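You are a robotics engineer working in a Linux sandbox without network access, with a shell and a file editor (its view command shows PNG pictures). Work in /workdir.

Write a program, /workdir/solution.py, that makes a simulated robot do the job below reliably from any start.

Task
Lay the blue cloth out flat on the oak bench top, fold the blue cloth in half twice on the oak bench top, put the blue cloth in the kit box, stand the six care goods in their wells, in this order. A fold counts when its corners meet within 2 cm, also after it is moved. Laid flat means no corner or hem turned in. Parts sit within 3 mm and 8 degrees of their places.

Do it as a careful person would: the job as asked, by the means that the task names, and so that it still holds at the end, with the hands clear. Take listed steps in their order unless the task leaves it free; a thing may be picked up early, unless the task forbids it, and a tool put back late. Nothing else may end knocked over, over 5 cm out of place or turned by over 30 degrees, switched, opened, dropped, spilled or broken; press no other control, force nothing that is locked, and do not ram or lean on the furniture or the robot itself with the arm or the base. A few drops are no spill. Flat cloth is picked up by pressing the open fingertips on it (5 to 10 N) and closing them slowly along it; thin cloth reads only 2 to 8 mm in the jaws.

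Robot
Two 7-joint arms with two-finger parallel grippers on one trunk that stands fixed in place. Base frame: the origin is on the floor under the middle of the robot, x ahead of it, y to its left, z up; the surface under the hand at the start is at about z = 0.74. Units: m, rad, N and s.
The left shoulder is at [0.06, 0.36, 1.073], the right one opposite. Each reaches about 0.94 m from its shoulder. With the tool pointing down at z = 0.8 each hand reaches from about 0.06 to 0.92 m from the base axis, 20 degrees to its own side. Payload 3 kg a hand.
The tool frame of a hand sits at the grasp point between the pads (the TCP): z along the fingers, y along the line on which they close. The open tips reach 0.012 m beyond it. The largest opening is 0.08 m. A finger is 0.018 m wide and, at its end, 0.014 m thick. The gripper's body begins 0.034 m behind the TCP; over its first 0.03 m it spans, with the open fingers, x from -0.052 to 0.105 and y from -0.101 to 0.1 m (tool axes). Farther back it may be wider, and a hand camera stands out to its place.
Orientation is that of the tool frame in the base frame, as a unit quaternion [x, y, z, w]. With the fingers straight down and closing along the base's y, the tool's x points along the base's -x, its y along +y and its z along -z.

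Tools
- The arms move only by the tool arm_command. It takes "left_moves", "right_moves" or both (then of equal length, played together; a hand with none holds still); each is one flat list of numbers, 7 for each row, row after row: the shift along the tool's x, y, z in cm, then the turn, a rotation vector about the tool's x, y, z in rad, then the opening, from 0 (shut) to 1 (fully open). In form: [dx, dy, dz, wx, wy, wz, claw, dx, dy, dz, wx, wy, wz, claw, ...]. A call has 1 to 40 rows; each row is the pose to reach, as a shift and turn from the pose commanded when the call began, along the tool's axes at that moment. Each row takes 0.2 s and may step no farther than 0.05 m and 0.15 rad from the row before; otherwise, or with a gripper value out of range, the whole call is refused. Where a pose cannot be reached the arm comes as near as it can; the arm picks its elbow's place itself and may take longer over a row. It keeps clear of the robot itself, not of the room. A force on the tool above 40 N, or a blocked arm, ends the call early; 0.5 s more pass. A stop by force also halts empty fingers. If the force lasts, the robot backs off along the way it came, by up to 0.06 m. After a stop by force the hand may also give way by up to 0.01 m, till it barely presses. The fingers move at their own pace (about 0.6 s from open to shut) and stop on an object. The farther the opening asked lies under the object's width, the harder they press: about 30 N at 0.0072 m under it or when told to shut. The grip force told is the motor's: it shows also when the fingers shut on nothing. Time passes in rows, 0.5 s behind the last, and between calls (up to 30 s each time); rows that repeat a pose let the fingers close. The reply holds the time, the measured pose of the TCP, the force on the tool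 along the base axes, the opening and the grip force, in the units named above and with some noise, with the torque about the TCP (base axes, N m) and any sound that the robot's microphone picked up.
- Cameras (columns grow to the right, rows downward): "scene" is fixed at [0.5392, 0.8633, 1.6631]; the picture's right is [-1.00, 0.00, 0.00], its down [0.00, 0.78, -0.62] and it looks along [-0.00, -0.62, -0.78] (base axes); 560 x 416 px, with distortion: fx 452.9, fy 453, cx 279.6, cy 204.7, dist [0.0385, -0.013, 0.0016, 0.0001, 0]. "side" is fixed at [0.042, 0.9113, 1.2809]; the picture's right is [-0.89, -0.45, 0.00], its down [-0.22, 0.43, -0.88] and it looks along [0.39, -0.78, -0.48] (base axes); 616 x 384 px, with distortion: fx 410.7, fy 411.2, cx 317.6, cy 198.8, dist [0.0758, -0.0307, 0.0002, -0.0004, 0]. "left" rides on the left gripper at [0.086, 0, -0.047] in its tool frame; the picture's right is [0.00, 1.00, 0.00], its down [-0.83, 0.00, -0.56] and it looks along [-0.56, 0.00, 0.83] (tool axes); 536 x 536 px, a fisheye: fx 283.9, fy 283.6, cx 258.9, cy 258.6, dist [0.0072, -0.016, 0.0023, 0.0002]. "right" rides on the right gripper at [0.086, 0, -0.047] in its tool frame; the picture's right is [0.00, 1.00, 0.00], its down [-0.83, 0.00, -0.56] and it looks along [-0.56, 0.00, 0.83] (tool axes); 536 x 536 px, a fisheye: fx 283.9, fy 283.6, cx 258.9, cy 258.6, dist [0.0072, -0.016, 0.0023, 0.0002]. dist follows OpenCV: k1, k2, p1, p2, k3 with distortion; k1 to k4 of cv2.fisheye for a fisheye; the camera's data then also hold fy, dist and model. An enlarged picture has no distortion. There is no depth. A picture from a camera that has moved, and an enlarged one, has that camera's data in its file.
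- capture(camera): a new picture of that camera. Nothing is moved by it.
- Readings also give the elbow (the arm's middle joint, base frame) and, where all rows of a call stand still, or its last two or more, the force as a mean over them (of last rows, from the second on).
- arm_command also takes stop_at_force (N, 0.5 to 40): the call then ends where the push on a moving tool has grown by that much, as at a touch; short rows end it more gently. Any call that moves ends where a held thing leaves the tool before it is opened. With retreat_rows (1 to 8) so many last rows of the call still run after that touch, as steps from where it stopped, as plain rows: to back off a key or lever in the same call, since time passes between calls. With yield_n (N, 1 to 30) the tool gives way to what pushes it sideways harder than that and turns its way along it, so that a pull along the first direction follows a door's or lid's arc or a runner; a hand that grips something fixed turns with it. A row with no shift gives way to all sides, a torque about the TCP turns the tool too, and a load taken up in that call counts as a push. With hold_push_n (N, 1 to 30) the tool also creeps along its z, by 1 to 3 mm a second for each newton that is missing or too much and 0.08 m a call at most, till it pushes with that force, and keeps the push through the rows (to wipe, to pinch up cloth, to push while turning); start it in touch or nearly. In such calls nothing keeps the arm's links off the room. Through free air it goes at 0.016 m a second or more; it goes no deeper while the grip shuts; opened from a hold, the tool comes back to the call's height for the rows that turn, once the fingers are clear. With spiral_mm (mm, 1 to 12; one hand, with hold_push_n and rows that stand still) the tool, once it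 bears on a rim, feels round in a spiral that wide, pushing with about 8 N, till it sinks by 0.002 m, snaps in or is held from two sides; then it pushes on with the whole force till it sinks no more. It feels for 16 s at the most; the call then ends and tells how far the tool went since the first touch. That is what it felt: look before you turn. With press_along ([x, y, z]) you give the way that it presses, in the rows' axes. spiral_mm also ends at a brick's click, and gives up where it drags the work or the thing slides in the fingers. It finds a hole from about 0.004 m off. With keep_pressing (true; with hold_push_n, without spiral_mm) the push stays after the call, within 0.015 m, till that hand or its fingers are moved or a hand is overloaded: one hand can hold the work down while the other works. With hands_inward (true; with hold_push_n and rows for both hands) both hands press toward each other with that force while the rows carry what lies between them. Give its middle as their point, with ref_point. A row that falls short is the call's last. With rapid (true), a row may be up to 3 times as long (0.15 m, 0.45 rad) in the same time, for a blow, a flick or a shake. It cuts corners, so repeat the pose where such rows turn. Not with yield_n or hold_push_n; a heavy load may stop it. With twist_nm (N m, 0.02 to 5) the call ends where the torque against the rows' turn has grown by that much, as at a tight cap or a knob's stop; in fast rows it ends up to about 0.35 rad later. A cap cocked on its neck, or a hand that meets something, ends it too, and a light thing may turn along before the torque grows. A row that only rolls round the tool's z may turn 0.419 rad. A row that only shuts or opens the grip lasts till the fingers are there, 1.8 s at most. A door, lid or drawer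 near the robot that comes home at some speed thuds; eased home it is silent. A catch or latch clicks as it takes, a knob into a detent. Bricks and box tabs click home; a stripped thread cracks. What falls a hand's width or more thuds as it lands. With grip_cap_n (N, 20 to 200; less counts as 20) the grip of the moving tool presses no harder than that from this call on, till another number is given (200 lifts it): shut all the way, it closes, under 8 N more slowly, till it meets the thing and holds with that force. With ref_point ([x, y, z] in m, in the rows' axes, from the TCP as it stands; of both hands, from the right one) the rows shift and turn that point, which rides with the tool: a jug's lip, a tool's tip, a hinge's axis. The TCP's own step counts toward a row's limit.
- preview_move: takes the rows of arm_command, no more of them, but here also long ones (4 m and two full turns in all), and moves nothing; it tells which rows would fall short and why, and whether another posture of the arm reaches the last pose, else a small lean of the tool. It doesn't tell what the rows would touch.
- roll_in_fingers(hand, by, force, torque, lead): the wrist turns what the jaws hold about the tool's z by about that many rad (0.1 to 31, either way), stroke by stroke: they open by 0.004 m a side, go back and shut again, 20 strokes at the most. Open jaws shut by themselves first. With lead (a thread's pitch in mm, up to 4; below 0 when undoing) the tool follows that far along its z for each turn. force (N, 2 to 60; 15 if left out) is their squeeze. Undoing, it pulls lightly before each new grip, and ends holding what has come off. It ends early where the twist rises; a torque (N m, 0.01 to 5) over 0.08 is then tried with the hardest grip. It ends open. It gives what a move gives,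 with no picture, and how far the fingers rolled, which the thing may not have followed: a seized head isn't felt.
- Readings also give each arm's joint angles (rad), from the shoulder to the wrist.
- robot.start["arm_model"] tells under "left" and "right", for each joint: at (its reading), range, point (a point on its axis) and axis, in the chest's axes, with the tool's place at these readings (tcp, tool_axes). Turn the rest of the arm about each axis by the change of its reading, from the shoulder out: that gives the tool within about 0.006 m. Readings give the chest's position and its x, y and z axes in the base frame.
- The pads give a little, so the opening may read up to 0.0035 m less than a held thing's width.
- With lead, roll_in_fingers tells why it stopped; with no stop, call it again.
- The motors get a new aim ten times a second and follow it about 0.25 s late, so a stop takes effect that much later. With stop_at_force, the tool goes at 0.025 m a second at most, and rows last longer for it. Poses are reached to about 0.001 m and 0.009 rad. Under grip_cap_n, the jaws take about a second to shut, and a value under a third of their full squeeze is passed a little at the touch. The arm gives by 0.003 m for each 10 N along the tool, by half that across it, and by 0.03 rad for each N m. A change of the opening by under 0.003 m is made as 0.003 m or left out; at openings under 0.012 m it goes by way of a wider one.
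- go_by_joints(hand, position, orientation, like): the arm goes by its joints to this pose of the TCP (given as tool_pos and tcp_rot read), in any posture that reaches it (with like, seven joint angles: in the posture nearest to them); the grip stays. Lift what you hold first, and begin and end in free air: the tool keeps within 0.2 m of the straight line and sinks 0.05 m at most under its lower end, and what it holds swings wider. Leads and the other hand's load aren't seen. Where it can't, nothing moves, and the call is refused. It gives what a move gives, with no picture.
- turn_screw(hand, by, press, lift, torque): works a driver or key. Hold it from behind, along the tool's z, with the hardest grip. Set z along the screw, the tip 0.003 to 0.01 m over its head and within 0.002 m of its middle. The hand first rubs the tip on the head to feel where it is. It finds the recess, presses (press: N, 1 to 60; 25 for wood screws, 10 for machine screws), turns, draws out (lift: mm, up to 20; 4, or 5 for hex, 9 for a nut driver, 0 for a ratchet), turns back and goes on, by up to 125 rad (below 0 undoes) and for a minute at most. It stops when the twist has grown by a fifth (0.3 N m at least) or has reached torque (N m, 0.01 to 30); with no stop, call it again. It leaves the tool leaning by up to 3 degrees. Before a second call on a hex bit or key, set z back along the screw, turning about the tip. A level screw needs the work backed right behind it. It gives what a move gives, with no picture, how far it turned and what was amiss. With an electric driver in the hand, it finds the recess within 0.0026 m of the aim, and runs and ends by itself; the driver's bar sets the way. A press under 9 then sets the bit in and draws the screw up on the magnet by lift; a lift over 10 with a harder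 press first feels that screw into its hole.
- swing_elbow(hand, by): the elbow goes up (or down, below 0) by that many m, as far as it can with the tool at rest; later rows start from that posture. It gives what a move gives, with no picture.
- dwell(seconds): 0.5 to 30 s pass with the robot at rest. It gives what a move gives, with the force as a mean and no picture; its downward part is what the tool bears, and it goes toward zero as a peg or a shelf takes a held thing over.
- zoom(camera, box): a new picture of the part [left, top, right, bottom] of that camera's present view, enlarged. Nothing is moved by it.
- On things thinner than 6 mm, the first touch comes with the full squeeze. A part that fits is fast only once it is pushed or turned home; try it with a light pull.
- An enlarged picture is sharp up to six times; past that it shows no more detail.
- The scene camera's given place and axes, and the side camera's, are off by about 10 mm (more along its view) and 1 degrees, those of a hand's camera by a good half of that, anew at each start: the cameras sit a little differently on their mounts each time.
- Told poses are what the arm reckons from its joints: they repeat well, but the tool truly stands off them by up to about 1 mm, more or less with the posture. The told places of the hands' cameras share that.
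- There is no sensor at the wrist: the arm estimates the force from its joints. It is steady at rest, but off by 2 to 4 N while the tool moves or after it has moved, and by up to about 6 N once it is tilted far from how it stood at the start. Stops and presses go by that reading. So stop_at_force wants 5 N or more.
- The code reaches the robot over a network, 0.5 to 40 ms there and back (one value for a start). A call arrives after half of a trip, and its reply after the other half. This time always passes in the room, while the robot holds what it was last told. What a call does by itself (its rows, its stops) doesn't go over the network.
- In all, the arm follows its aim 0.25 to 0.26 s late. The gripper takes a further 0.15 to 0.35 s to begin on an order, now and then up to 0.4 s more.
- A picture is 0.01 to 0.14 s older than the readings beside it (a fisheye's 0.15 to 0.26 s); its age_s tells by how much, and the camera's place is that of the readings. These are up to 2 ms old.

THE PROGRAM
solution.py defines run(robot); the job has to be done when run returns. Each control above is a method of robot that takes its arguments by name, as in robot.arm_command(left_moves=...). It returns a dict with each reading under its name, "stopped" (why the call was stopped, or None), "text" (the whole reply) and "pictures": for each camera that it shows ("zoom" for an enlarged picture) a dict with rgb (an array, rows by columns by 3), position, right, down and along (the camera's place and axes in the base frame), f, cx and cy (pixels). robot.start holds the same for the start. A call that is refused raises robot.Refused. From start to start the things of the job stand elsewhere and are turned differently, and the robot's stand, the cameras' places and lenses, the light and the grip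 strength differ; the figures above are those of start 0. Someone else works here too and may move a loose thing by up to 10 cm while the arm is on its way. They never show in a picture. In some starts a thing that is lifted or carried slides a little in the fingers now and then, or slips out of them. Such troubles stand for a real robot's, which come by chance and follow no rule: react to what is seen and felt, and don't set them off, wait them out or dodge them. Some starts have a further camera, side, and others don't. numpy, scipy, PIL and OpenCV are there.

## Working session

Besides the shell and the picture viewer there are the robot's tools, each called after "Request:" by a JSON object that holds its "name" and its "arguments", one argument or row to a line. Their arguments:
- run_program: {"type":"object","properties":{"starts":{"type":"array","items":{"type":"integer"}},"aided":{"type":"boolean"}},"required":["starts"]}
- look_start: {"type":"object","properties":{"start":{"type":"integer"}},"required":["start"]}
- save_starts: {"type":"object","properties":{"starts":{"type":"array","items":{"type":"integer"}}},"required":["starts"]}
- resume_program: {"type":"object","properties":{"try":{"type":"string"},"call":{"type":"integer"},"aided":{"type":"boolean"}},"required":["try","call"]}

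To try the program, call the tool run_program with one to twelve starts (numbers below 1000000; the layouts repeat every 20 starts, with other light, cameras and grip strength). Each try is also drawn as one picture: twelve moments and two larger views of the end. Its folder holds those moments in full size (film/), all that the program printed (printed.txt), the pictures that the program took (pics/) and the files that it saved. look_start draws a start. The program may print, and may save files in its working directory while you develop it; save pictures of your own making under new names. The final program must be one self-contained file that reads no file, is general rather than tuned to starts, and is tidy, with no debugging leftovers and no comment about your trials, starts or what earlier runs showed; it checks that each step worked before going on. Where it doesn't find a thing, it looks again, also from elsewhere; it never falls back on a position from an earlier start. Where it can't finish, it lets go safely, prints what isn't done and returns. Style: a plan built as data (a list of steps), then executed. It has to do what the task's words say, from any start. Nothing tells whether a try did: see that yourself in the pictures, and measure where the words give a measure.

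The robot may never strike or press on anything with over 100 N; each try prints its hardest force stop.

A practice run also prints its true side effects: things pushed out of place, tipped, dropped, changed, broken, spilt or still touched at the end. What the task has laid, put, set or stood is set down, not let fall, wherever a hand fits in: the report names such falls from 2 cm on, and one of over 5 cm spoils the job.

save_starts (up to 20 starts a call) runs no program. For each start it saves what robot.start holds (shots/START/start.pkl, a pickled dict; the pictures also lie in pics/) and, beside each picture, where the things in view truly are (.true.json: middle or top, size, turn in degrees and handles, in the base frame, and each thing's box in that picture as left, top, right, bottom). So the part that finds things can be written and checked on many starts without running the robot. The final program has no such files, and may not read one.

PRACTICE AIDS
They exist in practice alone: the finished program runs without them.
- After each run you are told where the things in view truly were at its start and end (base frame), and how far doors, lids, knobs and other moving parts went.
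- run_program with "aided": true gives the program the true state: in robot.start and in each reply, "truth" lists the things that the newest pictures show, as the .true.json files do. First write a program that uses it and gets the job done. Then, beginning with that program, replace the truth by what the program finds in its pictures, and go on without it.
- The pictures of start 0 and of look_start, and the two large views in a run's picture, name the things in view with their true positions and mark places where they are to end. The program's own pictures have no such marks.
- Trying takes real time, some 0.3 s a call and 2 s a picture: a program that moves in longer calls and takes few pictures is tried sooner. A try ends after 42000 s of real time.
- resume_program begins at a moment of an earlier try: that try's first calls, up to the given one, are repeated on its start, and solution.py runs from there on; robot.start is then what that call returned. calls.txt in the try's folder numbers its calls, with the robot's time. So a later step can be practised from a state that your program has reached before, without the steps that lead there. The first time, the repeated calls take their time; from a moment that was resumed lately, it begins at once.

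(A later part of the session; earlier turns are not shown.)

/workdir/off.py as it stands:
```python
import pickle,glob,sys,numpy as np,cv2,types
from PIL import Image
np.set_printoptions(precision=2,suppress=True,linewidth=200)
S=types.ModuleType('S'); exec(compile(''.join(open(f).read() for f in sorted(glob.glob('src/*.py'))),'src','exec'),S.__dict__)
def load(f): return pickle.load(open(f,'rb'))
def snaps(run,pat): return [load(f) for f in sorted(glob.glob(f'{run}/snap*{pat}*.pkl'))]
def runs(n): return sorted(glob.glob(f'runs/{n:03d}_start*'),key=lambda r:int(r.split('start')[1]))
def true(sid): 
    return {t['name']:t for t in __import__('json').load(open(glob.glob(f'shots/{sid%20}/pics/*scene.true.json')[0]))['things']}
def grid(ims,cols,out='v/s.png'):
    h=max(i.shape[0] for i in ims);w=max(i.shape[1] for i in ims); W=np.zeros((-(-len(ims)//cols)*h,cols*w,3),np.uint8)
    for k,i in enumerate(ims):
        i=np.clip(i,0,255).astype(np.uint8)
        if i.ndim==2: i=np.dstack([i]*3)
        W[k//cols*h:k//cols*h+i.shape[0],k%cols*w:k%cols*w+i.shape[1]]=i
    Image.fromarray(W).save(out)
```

```bash
cd /workdir && ls runs/134_start211 && wc -l runs/134_start211/calls.txt && cat t87.py && sed -n 330,420p runs/134_start211/calls.txt | cut -c1-150; ls runs/134_start211/pics | grep png | sed -n 1,200p | tr '\n' ' '
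```

```text
calls.txt
film
film.png
pics
printed.txt
solution.py
632 runs/134_start211/calls.txt
from off import *
import json,re,os
# t87.py run/start cols px first last : raw hand pictures of an unaided try
d='runs/'+sys.argv[1].replace('/','_start'); cols,N,a,b=map(int,sys.argv[2:6]); ims=[]
for f in sorted(glob.glob(d+'/pics/*_right.png'),key=lambda f:int(os.path.basename(f).split('_')[0])):
    n=int(os.path.basename(f).split('_')[0])
    if a<=n<=b:
        p=json.load(open(f[:-3]+'json')); im=cv2.resize(np.array(Image.open(f).convert('RGB')),(N,N),interpolation=cv2.INTER_AREA)
        cv2.putText(im,f"{n} {np.round(p['position'],2).tolist()}",(2,12),0,.4,(255,0,0),1); ims.append(im)
print(len(ims)); grid(ims,cols)
330 619.8 s arm_command
331 619.8 s capture
332 620.7 s arm_command
333 621.4 s arm_command
334 623.1 s arm_command
335 623.9 s arm_command
336 625.0 s arm_command
337 626.2 s arm_command
338 627.9 s arm_command
339 630.8 s arm_command
340 630.8 s capture
341 633.8 s arm_command
342 633.8 s capture
343 634.7 s arm_command
344 634.8 s capture
345 637.1 s arm_command
346 637.1 s capture
347 638.8 s arm_command
348 641.7 s arm_command
349 641.8 s capture
350 644.8 s arm_command
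351 644.8 s capture
352 645.7 s arm_command
353 645.7 s capture
354 650.5 s arm_command
355 653.0 s arm_command
356 653.0 s capture
357 654.7 s arm_command
358 656.0 s arm_command
359 660.7 s go_by_joints
360 663.6 s arm_command
361 663.7 s capture
362 666.7 s arm_command
363 666.7 s capture
364 667.6 s arm_command
365 667.6 s capture
366 670.0 s arm_command
367 670.0 s capture
368 670.9 s arm_command
369 671.6 s arm_command
370 673.1 s arm_command
371 673.9 s arm_command
372 675.0 s arm_command
373 676.1 s arm_command
374 677.8 s arm_command
375 680.7 s arm_command
376 680.7 s capture
377 683.3 s arm_command
378 683.4 s capture
379 684.5 s arm_command
380 684.5 s capture
381 686.4 s arm_command
382 686.4 s capture
383 688.0 s arm_command
384 689.1 s arm_command
385 692.2 s arm_command
386 694.2 s arm_command
387 695.9 s go_by_joints
388 698.8 s arm_command
389 698.8 s capture
390 700.3 s arm_command
391 701.9 s arm_command
392 702.6 s arm_command
393 705.6 s arm_command
394 709.6 s arm_command
395 710.7 s arm_command
396 711.8 s arm_command
397 712.7 s arm_command
398 714.4 s arm_command
399 714.4 s capture
400 716.7 s arm_command
401 716.7 s capture
402 718.6 s arm_command
403 718.6 s capture
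404 720.5 s arm_command
405 720.6 s capture
406 722.3 s arm_command
407 723.4 s arm_command
408 725.5 s arm_command
409 728.8 s arm_command
410 728.8 s capture
411 731.0 s arm_command
412 732.6 s arm_command
413 733.3 s arm_command
414 737.8 s arm_command
415 738.7 s arm_command
416 739.8 s arm_command
417 740.7 s arm_command
418 742.4 s arm_command
419 742.4 s capture
420 745.0 s arm_command
000_left.png 000_right.png 000_scene.png 000_side.png 001_left.png 002_right.png 004_left.png 005_right.png 008_left.png 009_right.png 011_left.png 012_right.png 017_right.png 020_right.png 022_right.png 025_right.png 027_right.png 030_right.png 032_right.png 034_right.png 037_right.png 044_right.png 046_right.png 048_right.png 051_right.png 053_right.png 072_left.png 090_left.png 108_left.png 124_left.png 139_left.png 154_left.png 161_left.png 174_left.png 181_left.png 195_left.png 205_left.png 215_left.png 217_left.png 218_right.png 230_left.png 238_left.png 243_left.png 249_left.png 257_left.png 259_right.png 267_right.png 277_right.png 279_right.png 286_right.png 288_right.png 290_right.png 292_right.png 297_right.png 307_right.png 309_right.png 311_right.png 313_right.png 318_right.png 329_right.png 331_right.png 333_right.png 335_right.png 348_right.png 350_right.png 352_right.png 354_right.png 369_right.png 372_right.png 374_right.png 376_right.png 385_right.png 387_right.png 389_right.png 391_right.png 394_right.png 396_right.png 398_right.png 402_right.png 407_right.png 409_right.png 411_right.png 413_right.png 422_right.png 424_right.png 426_right.png 429_right.png 436_right.png 446_right.png 448_right.png 450_right.png 452_right.png 458_right.png 467_right.png 469_right.png 471_right.png 473_right.png 480_right.png 490_right.png 492_right.png 495_right.png 497_right.png 499_right.png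 501_right.png 510_right.png 512_right.png 514_right.png 519_right.png 521_right.png 523_right.png 526_right.png 531_right.png 533_right.png 535_right.png 537_right.png 546_right.png 549_right.png 551_right.png 553_right.png 562_right.png 564_right.png 567_right.png 569_right.png 571_right.png 574_right.png 579_right.png 581_right.png 583_right.png 586_right.png 589_right.png 591_right.png 593_right.png 595_right.png 604_right.png 606_right.png 608_right.png 611_right.png 615_right.png 617_right.png 619_right.png 623_right.png 628_right.png 630_right.png 633_right.png 635_right.png 637_right.png 639_right.png 642_right.png 644_right.png 646_right.png 648_right.png 651_right.png 653_right.png 655_right.png 662_right.png 664_right.png 666_right.png 668_right.png 671_right.png 673_right.png 675_right.png 677_right.png 680_right.png 682_right.png 685_right.png 
```

```bash
cd /workdir && cat dev/hooks.py dev/full.py dev/res.py; cat queue.txt; ls runs/134_start208/pics | grep png | tr '\n' ' '; wc -l runs/134_start208/calls.txt; tail -3 runs/134_start208/calls.txt
```

```text
# ================= development hooks
import time as _time, pickle as _pickle
_T0=_time.time(); _N=[0,0]; _ARMS=[None]; TAG=['']
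_print=print
def log(*a):
    with open('log.txt','a') as f, np.printoptions(precision=4,suppress=True,linewidth=200): _print(*a,file=f)
def truth(name):
    for t in _ARMS[0].readings.get('truth') or []:
        if t['name']==name: return t
_TR={}
_call=Arms.call
def _logged(self,control,**kw):
    _ARMS[0]=self
    try: r=_call(self,control,**kw)
    except Trouble as e:
        log('REFUSED',control,e); raise
    _N[0]+=1
    for t in r.get('truth') or []: _TR[t['name']]=t
    if control in('capture','zoom'):
        _N[1]+=1; cam=kw['camera']; c=truth('blue cloth')
        _pickle.dump({'pic':r['pictures'][cam if control=='capture' else 'zoom'],'cloth':c,'mount':self.mount.get(cam),'truth':r.get('truth'),'st':{k:v for k,v in self.readings.items() if k not in('pictures','text','truth')}},open(f'snap{_N[1]:03d}_{TAG[0]}_{cam}.pkl','wb'))
        log(f'#{_N[0]} snap{_N[1]} {cam} {TAG[0]}',(c.get('own_corners'),c.get('lies_open'),c.get('top_z')) if c else '')
    else:
        hs=[h for h in HANDS if h+'_moves' in kw or kw.get('hand')==h]
        n=max([len(kw.get(h+'_moves',[]))//7 for h in HANDS])
        msg=f"#{_N[0]} {control if control!='arm_command' else ''} n={n} {({k:v for k,v in kw.items() if 'moves' not in k and k not in('like','position','orientation','press_along')}) or ''} real={_time.time()-_T0:.0f} clk={r.get('clock')}"
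        if control=='preview_move': msg+=' '+r['text']
        else:
            for h in hs: msg+=f" {h[0].upper()}={np.round(self.pose(h)[:6],4).tolist()} F={r.get(h+'_force')} o={r.get(h+'_opening')} g={r.get(h+'_gripper_force')} e={r.get(h+'_elbow')[1]} q3={r.get(h+'_joint angles')[2]}"
            if r.get('stopped'): msg+=' STOP '+str(r['stopped'])[:200]
            extra=[l for l in r['text'].split('\n') if any(w in l for w in('short','reach','sound','heard','limit','left the')) and not r.get('stopped')]
            if extra: msg+='\nTEXT '+' | '.join(extra)[:400]
        log(msg)
    return r
Arms.call=_logged
_STARTS={(0.6581,0.2306):0,(0.4804,0.0669):1,(0.483,0.0473):2,(0.5956,0.2632):3,(0.676,0.1743):4,(0.5148,0.1834):5,(0.4802,0.0689):6,(0.5914,0.1984):7,(0.4807,0.2654):8,(0.5423,0.1109):9,(0.6035,0.1539):10,(0.6719,0.0375):11,(0.5235,0.2892):12,(0.5981,0.2269):13,(0.5152,0.0684):14,(0.603,0.1384):15,(0.4085,-0.0387):16,(0.4698,0.2728):17,(0.6165,0.19):18,(0.4077,0.0501):19}
def start_id(robot):
    p=np.array(robot.start['left_tool_pos'][:2]); return min(_STARTS.items(),key=lambda kv:np.linalg.norm(p-kv[0]))[1]
def thing(robot,name):
    return [t for t in robot.start['truth'] if t['name']==name][0]
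import sys as _sys
V={}
def minutes(): return (_time.time()-_T0)/60
def safely(fn,*a,**k):
    try: fn(*a,**k)
    except Late: raise
    except Exception as e: log('HOOKERR',repr(e))
def after(owner,name,fn):
    f=getattr(owner,name) if owner else globals()[name]
    def g(*a,**k):
        r=f(*a,**k); safely(fn,r,*a,**k); return r
    setattr(owner,name,g) if owner else globals().__setitem__(name,g)
def before(owner,name,fn):
    f=getattr(owner,name)
    def g(*a,**k): safely(fn,*a,**k); return f(*a,**k)
    setattr(owner,name,g)
def found(good,p):
    t=_TR.get(good.name)
    if t: log('found',good.name,'stands' if stands(p) else 'lies','fit',round(p.fit,2),'err',np.round((middle_of_good(good,p)-t['centre'])*1000,1),'tilt',t.get('tilt'),round(np.degrees(np.arccos(p.axis[2]))),'yaw',t.get('yaw'),round(np.degrees(heading(p.axis))))
_K=[0]; _ACT=['']
def _seen(s,*a,**k):
    who=_sys._getframe(3).f_code.co_name; up=_sys._getframe(4).f_code.co_name
    tag={'fold_first':'f1','check_stowed':'box','check_pack':{'fold_second':'f2','smooth_pack':'sm'}.get(up,'f3')}.get(who)
    if not tag: tag=_K[0]; _K[0]+=1
    if 'blue cloth' in _TR: report(tag,s)
after(Cloth,'see',_seen)
after(Room,'survey',lambda r,s:log('edges',s.edges,'bay',s.bay,'work',s.work))
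after(None,'locate',lambda r,v,g,*a:found(g,r))
after(None,'fit_slide',lambda r,v,g,f:log('slide',round((r.foot-f)[2]*1000),'fit',round(r.fit,2)))
after(Room,'follow_box',lambda r,*a,**k:log('follow',r))
after(None,'fit_level',lambda r,s,p:_sys._getframe(3).f_code.co_name=='hover_over' and found(s[0].good,r))
before(Goods,'grip',lambda s,pl,p,h:log('pick',h.good.name,np.array(p[:6]),h[1:]))
before(Goods,'release',lambda s:log('release',np.array(s.arms.pose('right')[:3])))
before(Cloth,'check_hold',lambda s,hs:log('hold',{h:s.arms.gap(h) for h in hs}))
before(Spreader,'stroke',lambda s,e:_ACT.__setitem__(0,('BRUSH ' if max(t.short for t in e)>BLUNT else 'SMOOTH ')+str([round(t.short*1000) for t in e])+f' D={norm(e[0].xy-e[1].xy)*1000:.0f}'))
after(Room,'measure_left_edge',lambda r,s,v:log('RES edge',s.edges[3],np.round(_TR['blue cloth']['own_corners'],3).tolist()))
before(Spreader,'tow',lambda s,sh,aloft:_ACT.__setitem__(0,f'TOW {aloft}'))
before(Spreader,'stretch_and_lay',lambda s,sh,p,o:_ACT.__setitem__(0,f'LAY {o} {s.stalls}'))
def _down(s,poses,*a): log(_ACT[0] or 'DOWN',[np.array(p[:4]) for p in (poses or {}).values()]); _ACT[0]=''
before(Cloth,'come_down',_down)
def _curls(r,s):
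    c=np.array(_TR['blue cloth']['own_corners']); log('CURLS',[(int(round(1000*k)),int(round(1000*(c[np.argmin(norm(c[:,:2]-xy)),2]-.74)))) for k,xy in r])
after(Cloth,'curls',_curls)
after(Folder,'hem_from',lambda r,*a:log('HEM',round(r*1000),np.int32((np.array(_TR['blue cloth']['own_corners'])[:,1]-a[1][1])*1000)))
def print(*a): _print(*a); log('TROUBLE' if a[0].startswith('while') else 'FAILED' if a[0].startswith('could') else 'RESULT',*a)
class Late(BaseException): pass
def _way(r,s,l): log("WAY",r)
after(Folder,"lower_side",_way)
def _late(*a):
    if minutes()>V.get('limit',85): raise Late
before(Spreader,'rehang',_late); before(Spreader,'stroke',_late)
def traced(plan):
    def act(step):
        log('STEP',step.name,'call',_N[0]); TAG[0]='see_'+'-'.join(step.name.split()[:3:2]+step.name.split()[-1:]); step.action()
    return [s._replace(action=partial(act,s)) for s in plan]
def topple(a,room,G,C,seed):
    R='right'; rng=np.random.default_rng(seed)
    s=C.see(); poses=C.pinch_one('left',[Spot(s.middle,0.,.05)],(0,.5,-.5,1,-1)); C.pinch(poses); a.go(C.carry(poses,[(s.middle,.2,0),(room.work+[0,.38],.1,0),(room.work+[0,.38],.04,0)])); a.set_gap(['left'],.05)
    for k,g in enumerate(GOODS):
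        TAG[0]='top'
        try:
            G.pick(g,G.find(g)); p=a.pose(R); xy=xy_of(p)+(room.wells[g]-xy_of(p))*rng.uniform(.2,1.1); xy[0]=max(xy[0],room.edges[0]+.15)
            a.reach(within_reach(R,pitched(xy,.85,p.yaw,.5,0.))); a.set_gap([R],.07); a.call('dwell',seconds=2); a.look(R); log('LYING',_TR[g.name])
        except Trouble as e: log('TOPPLE',e)
def run(robot):
    V.update(variant()); globals().update({k:v for k,v in V.items() if k.isupper()}); a=Arms(robot); plan=make_plan(a); room=plan[0].action.__self__; G=plan[-2].action.__self__; C=plan[7].action.__self__.cloth; plan=traced(plan)
    try:
        if V.get('topple'): execute(plan[:1]); topple(a,room,G,C,V['topple']); log('UNDONE',execute(plan[-8:-1]))
        elif V.get('loop'):
            execute(plan[:7])
            while True: log('UNDONE',execute(plan[7:-8])); _late()
        elif V.get('quick'): execute(plan[:1]); C.see(); log('UNDONE',execute(plan[-3:-2]))
        else: log('UNDONE',execute(plan))
    except Late: log('LATE')
    a.travel({h:parked(h) for h in HANDS}); a.call('capture',camera='scene')
    for g in GOODS: t=_TR[g.name]; log('END',g.name,t['centre'],t.get('tilt'),np.round((t['centre'][:2]-room.wells[g])*1000))
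    report('end')
def _late2(*a):
    if minutes()>V.get('limit',85)+12: raise Late
before(Goods,'stand_in_well',_late2)

def report(tag,s=None):
    t=_TR['blue cloth']; c=np.array(t['own_corners'])
    log('SHAPE',tag,*(('area',round(s.area/CLOTH_SIDE**2,3),'frame',np.int32(norm(np.array(s.sides))*1000),'miss',int(s.missing*1000),*((np.int32(s.spans(1)*1000),np.int32(s.spans(2)[:2]*1000)) if s.is_nearly_square() else ()),*(('tips',[round(t.short*1000) for t in s.tips()]) if s.lies_open() else ())) if s else ()),'| open',t['lies_open'],'top',t['top_z'],np.int32([1000*norm(c[i]-c[j]) for i,j in((0,1),(1,2),(2,3),(3,0),(0,2),(1,3))]),np.int32(np.round((c-c.mean(0))*1000)).tolist())
def rebuild(robot,base,gaps=None):
    import glob,re
    a=Arms(robot); room=Room(a); d=f'/workdir/runs/{base}'
    for h in HANDS: a.mount[h]=_pickle.load(open(sorted(glob.glob(f'{d}/snap*see*_{h}.pkl'))[-1],'rb'))['mount']
    l=[l for l in open(d+'/log.txt') if l.startswith('edges')][0]; v=np.array(list(map(float,re.findall(r'-?\d+\.\d*',l))))
    room.edges,room.bay,room.work=v[:4],v[4:6],v[6:8]; a.walls=(v[1]+.005,v[2]-.005)
    room.wells={g:room.bay+[0,-.145] for g in GOODS}
    for f in sorted(glob.glob(f'{d}/snap*.pkl')):
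        for t in _pickle.load(open(f,'rb'))['truth'] or []: _TR[t['name']]=t
    room.goods={g:np.array(_TR[g.name]['centre'][:2]) for g in GOODS}
    C=Cloth(a,room); C.shape=True
    a.asked_gap={h:a.gap(h) if a.gap(h)>.01 else 0.0 for h in HANDS}
    return a,room,C
def variant():
    import fcntl
    with open('/workdir/queue.txt','r+') as f:
        fcntl.flock(f,fcntl.LOCK_EX); L=f.read().strip().split('\n'); f.seek(0); f.truncate(); f.write('\n'.join(L[1:]))
    log('VARIANT',L[0]); return eval('dict('+L[0]+')')
000_left.png 000_right.png 000_scene.png 000_side.png 001_left.png 002_right.png 004_left.png 005_right.png 008_left.png 009_right.png 011_left.png 012_right.png 017_right.png 022_right.png 027_right.png 030_right.png 032_right.png 035_right.png 037_right.png 042_right.png 059_right.png 062_right.png 064_right.png 066_right.png 082_left.png 084_left.png 101_left.png 117_left.png 128_left.png 140_left.png 142_left.png 143_right.png 156_left.png 164_left.png 172_left.png 177_left.png 183_left.png 192_left.png 194_right.png 204_left.png 216_right.png 218_right.png 224_right.png 226_right.png 228_right.png 230_right.png 235_right.png 245_right.png 249_right.png 251_right.png 253_right.png 257_right.png 259_right.png 261_right.png 264_right.png 266_right.png 268_right.png 271_right.png 273_right.png 276_right.png 279_right.png 282_right.png 284_right.png 286_right.png 288_right.png 293_right.png 305_right.png 307_right.png 309_right.png 311_right.png 316_right.png 327_right.png 332_right.png 334_right.png 336_right.png 341_right.png 352_right.png 354_right.png 356_right.png 358_right.png 363_right.png 374_right.png 376_right.png 379_right.png 383_right.png 385_right.png 390_right.png 393_right.png 395_right.png 398_right.png 400_right.png 402_right.png 405_right.png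 407_right.png 409_right.png 412_right.png 414_right.png 416_right.png 419_right.png 421_right.png 425_right.png 427_right.png 429_right.png 432_right.png 434_right.png 436_right.png 439_right.png 441_right.png 443_right.png 446_right.png 448_right.png 450_right.png 453_right.png 456_right.png 458_right.png 461_right.png 463_right.png 466_right.png 468_right.png 470_right.png 473_right.png 475_right.png 477_right.png 480_right.png 482_right.png 484_right.png 487_right.png 490_right.png 492_right.png 495_right.png 497_right.png 499_right.png 502_right.png 504_right.png 507_right.png 460 runs/134_start208/calls.txt
458 727.9 s arm_command
459 727.9 s capture
460 731.5 s arm_command
```

```bash
cd /workdir && python3 t87.py 134/211 4 380 369 398; cp v/s.png v/s1.png; python3 t87.py 134/208 4 380 245 279; cp v/s.png v/s2.png; cat off.py | head -40
```

```text
11
14
import pickle,glob,sys,numpy as np,cv2,types
from PIL import Image
np.set_printoptions(precision=2,suppress=True,linewidth=200)
S=types.ModuleType('S'); exec(compile(''.join(open(f).read() for f in sorted(glob.glob('src/*.py'))),'src','exec'),S.__dict__)
def load(f): return pickle.load(open(f,'rb'))
def snaps(run,pat): return [load(f) for f in sorted(glob.glob(f'{run}/snap*{pat}*.pkl'))]
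def runs(n): return sorted(glob.glob(f'runs/{n:03d}_start*'),key=lambda r:int(r.split('start')[1]))
def true(sid): 
    return {t['name']:t for t in __import__('json').load(open(glob.glob(f'shots/{sid%20}/pics/*scene.true.json')[0]))['things']}
def grid(ims,cols,out='v/s.png'):
    h=max(i.shape[0] for i in ims);w=max(i.shape[1] for i in ims); W=np.zeros((-(-len(ims)//cols)*h,cols*w,3),np.uint8)
    for k,i in enumerate(ims):
        i=np.clip(i,0,255).astype(np.uint8)
        if i.ndim==2: i=np.dstack([i]*3)
        W[k//cols*h:k//cols*h+i.shape[0],k%cols*w:k%cols*w+i.shape[1]]=i
    Image.fromarray(W).save(out)
```

View /workdir/v/s1.png

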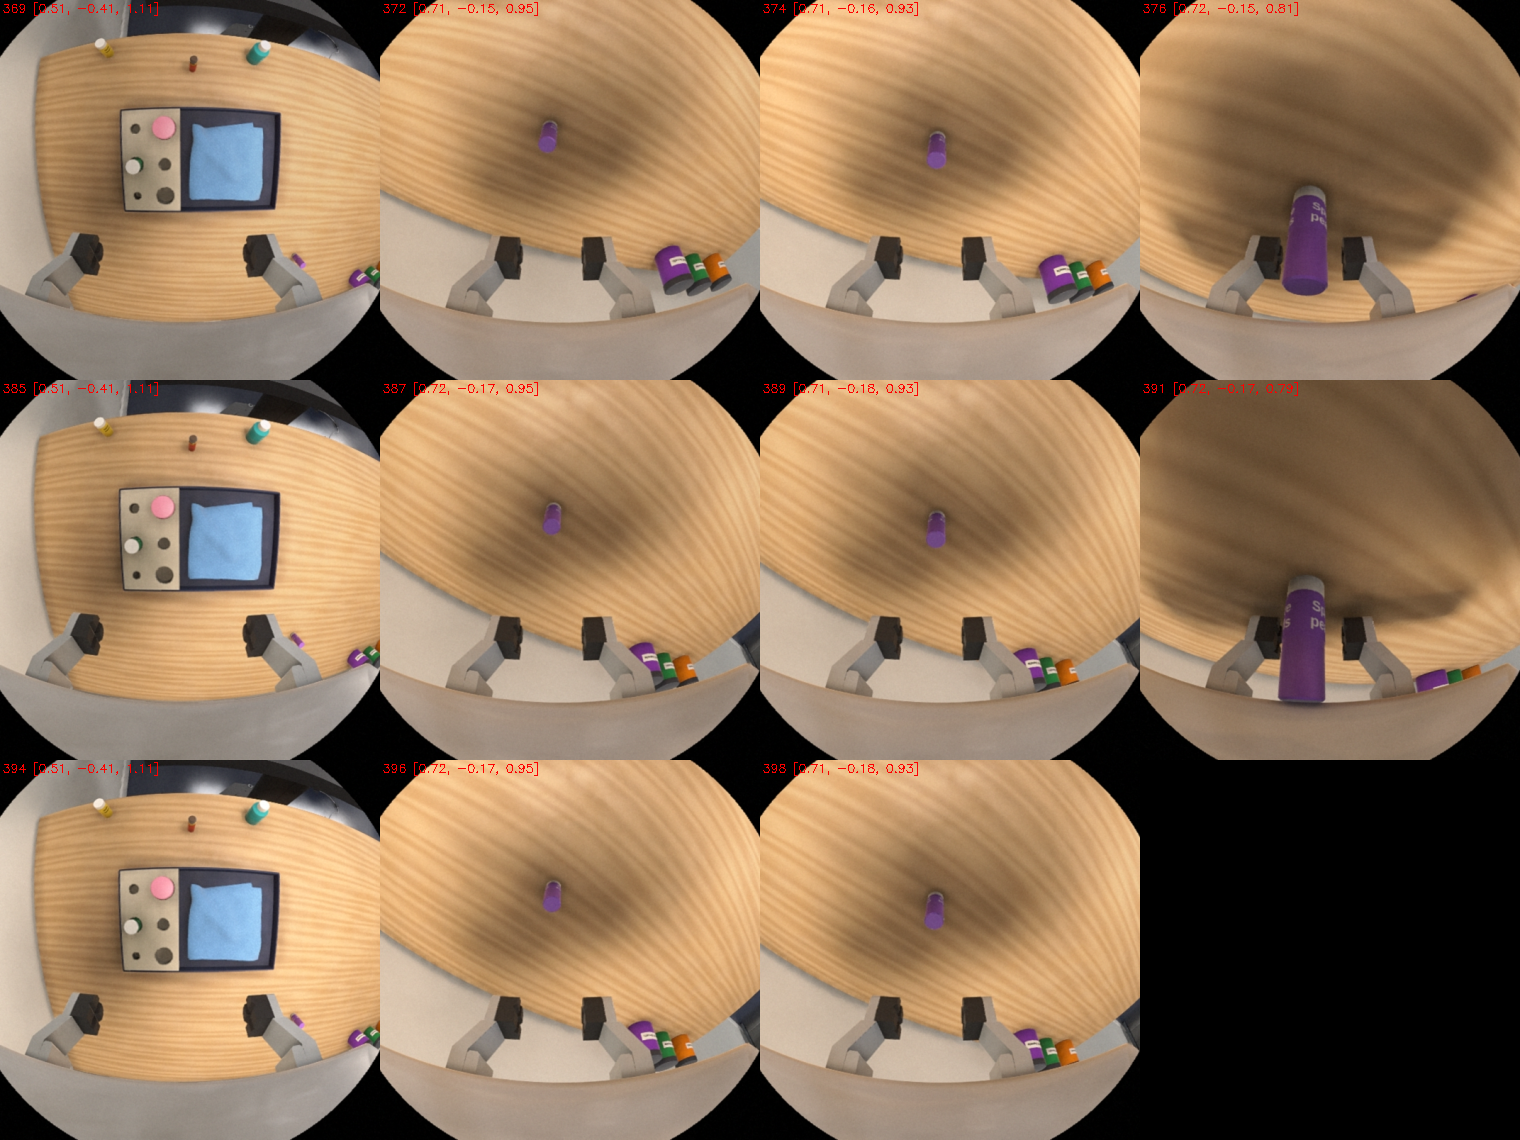

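View /workdir/v/s2.png

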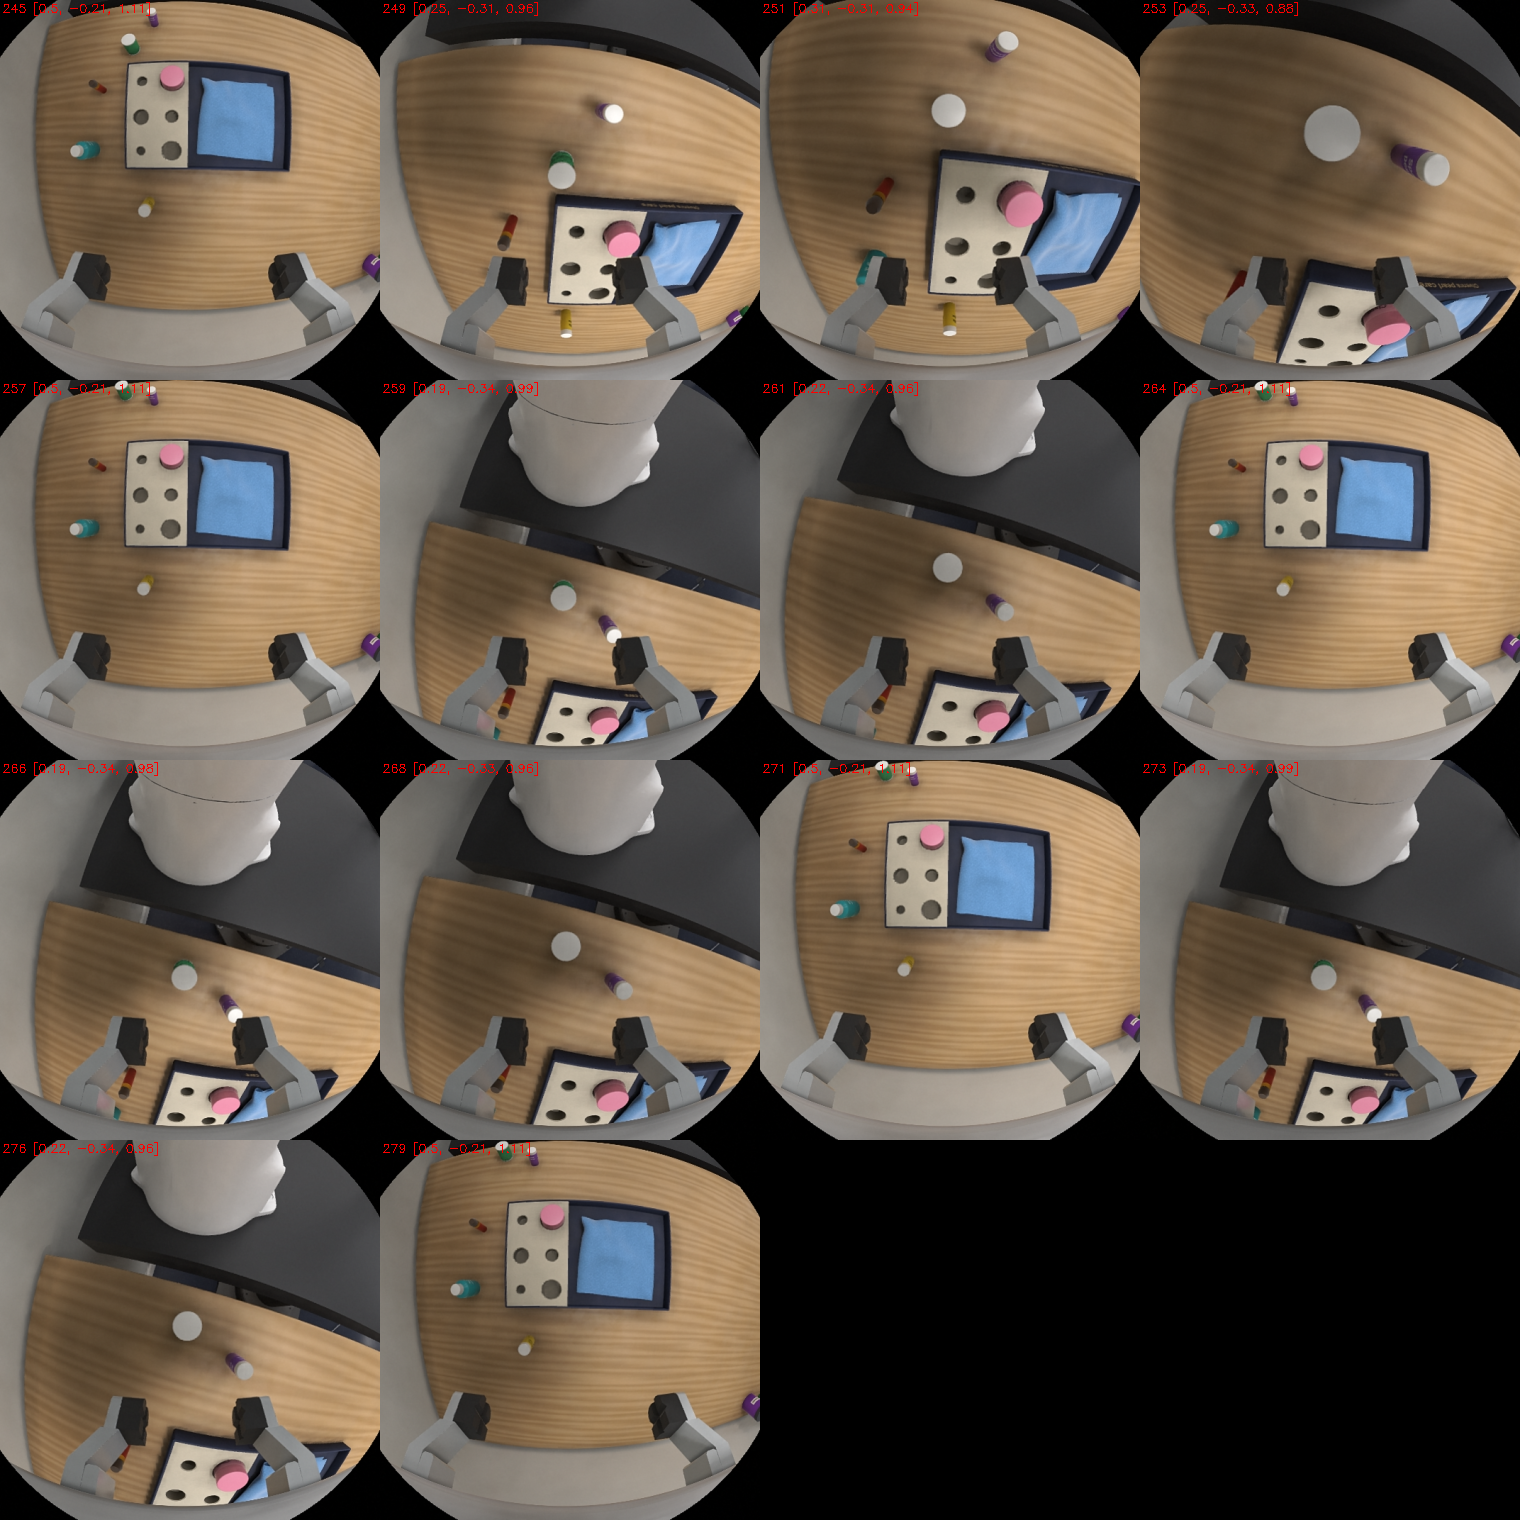

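```bash
cd /workdir && python3 t87.py 134/211 4 380 318 369; cp v/s.png v/s1.png; python3 t87.py 134/211 4 380 27 53; cp v/s.png v/s2.png
```

```text
10
10
```

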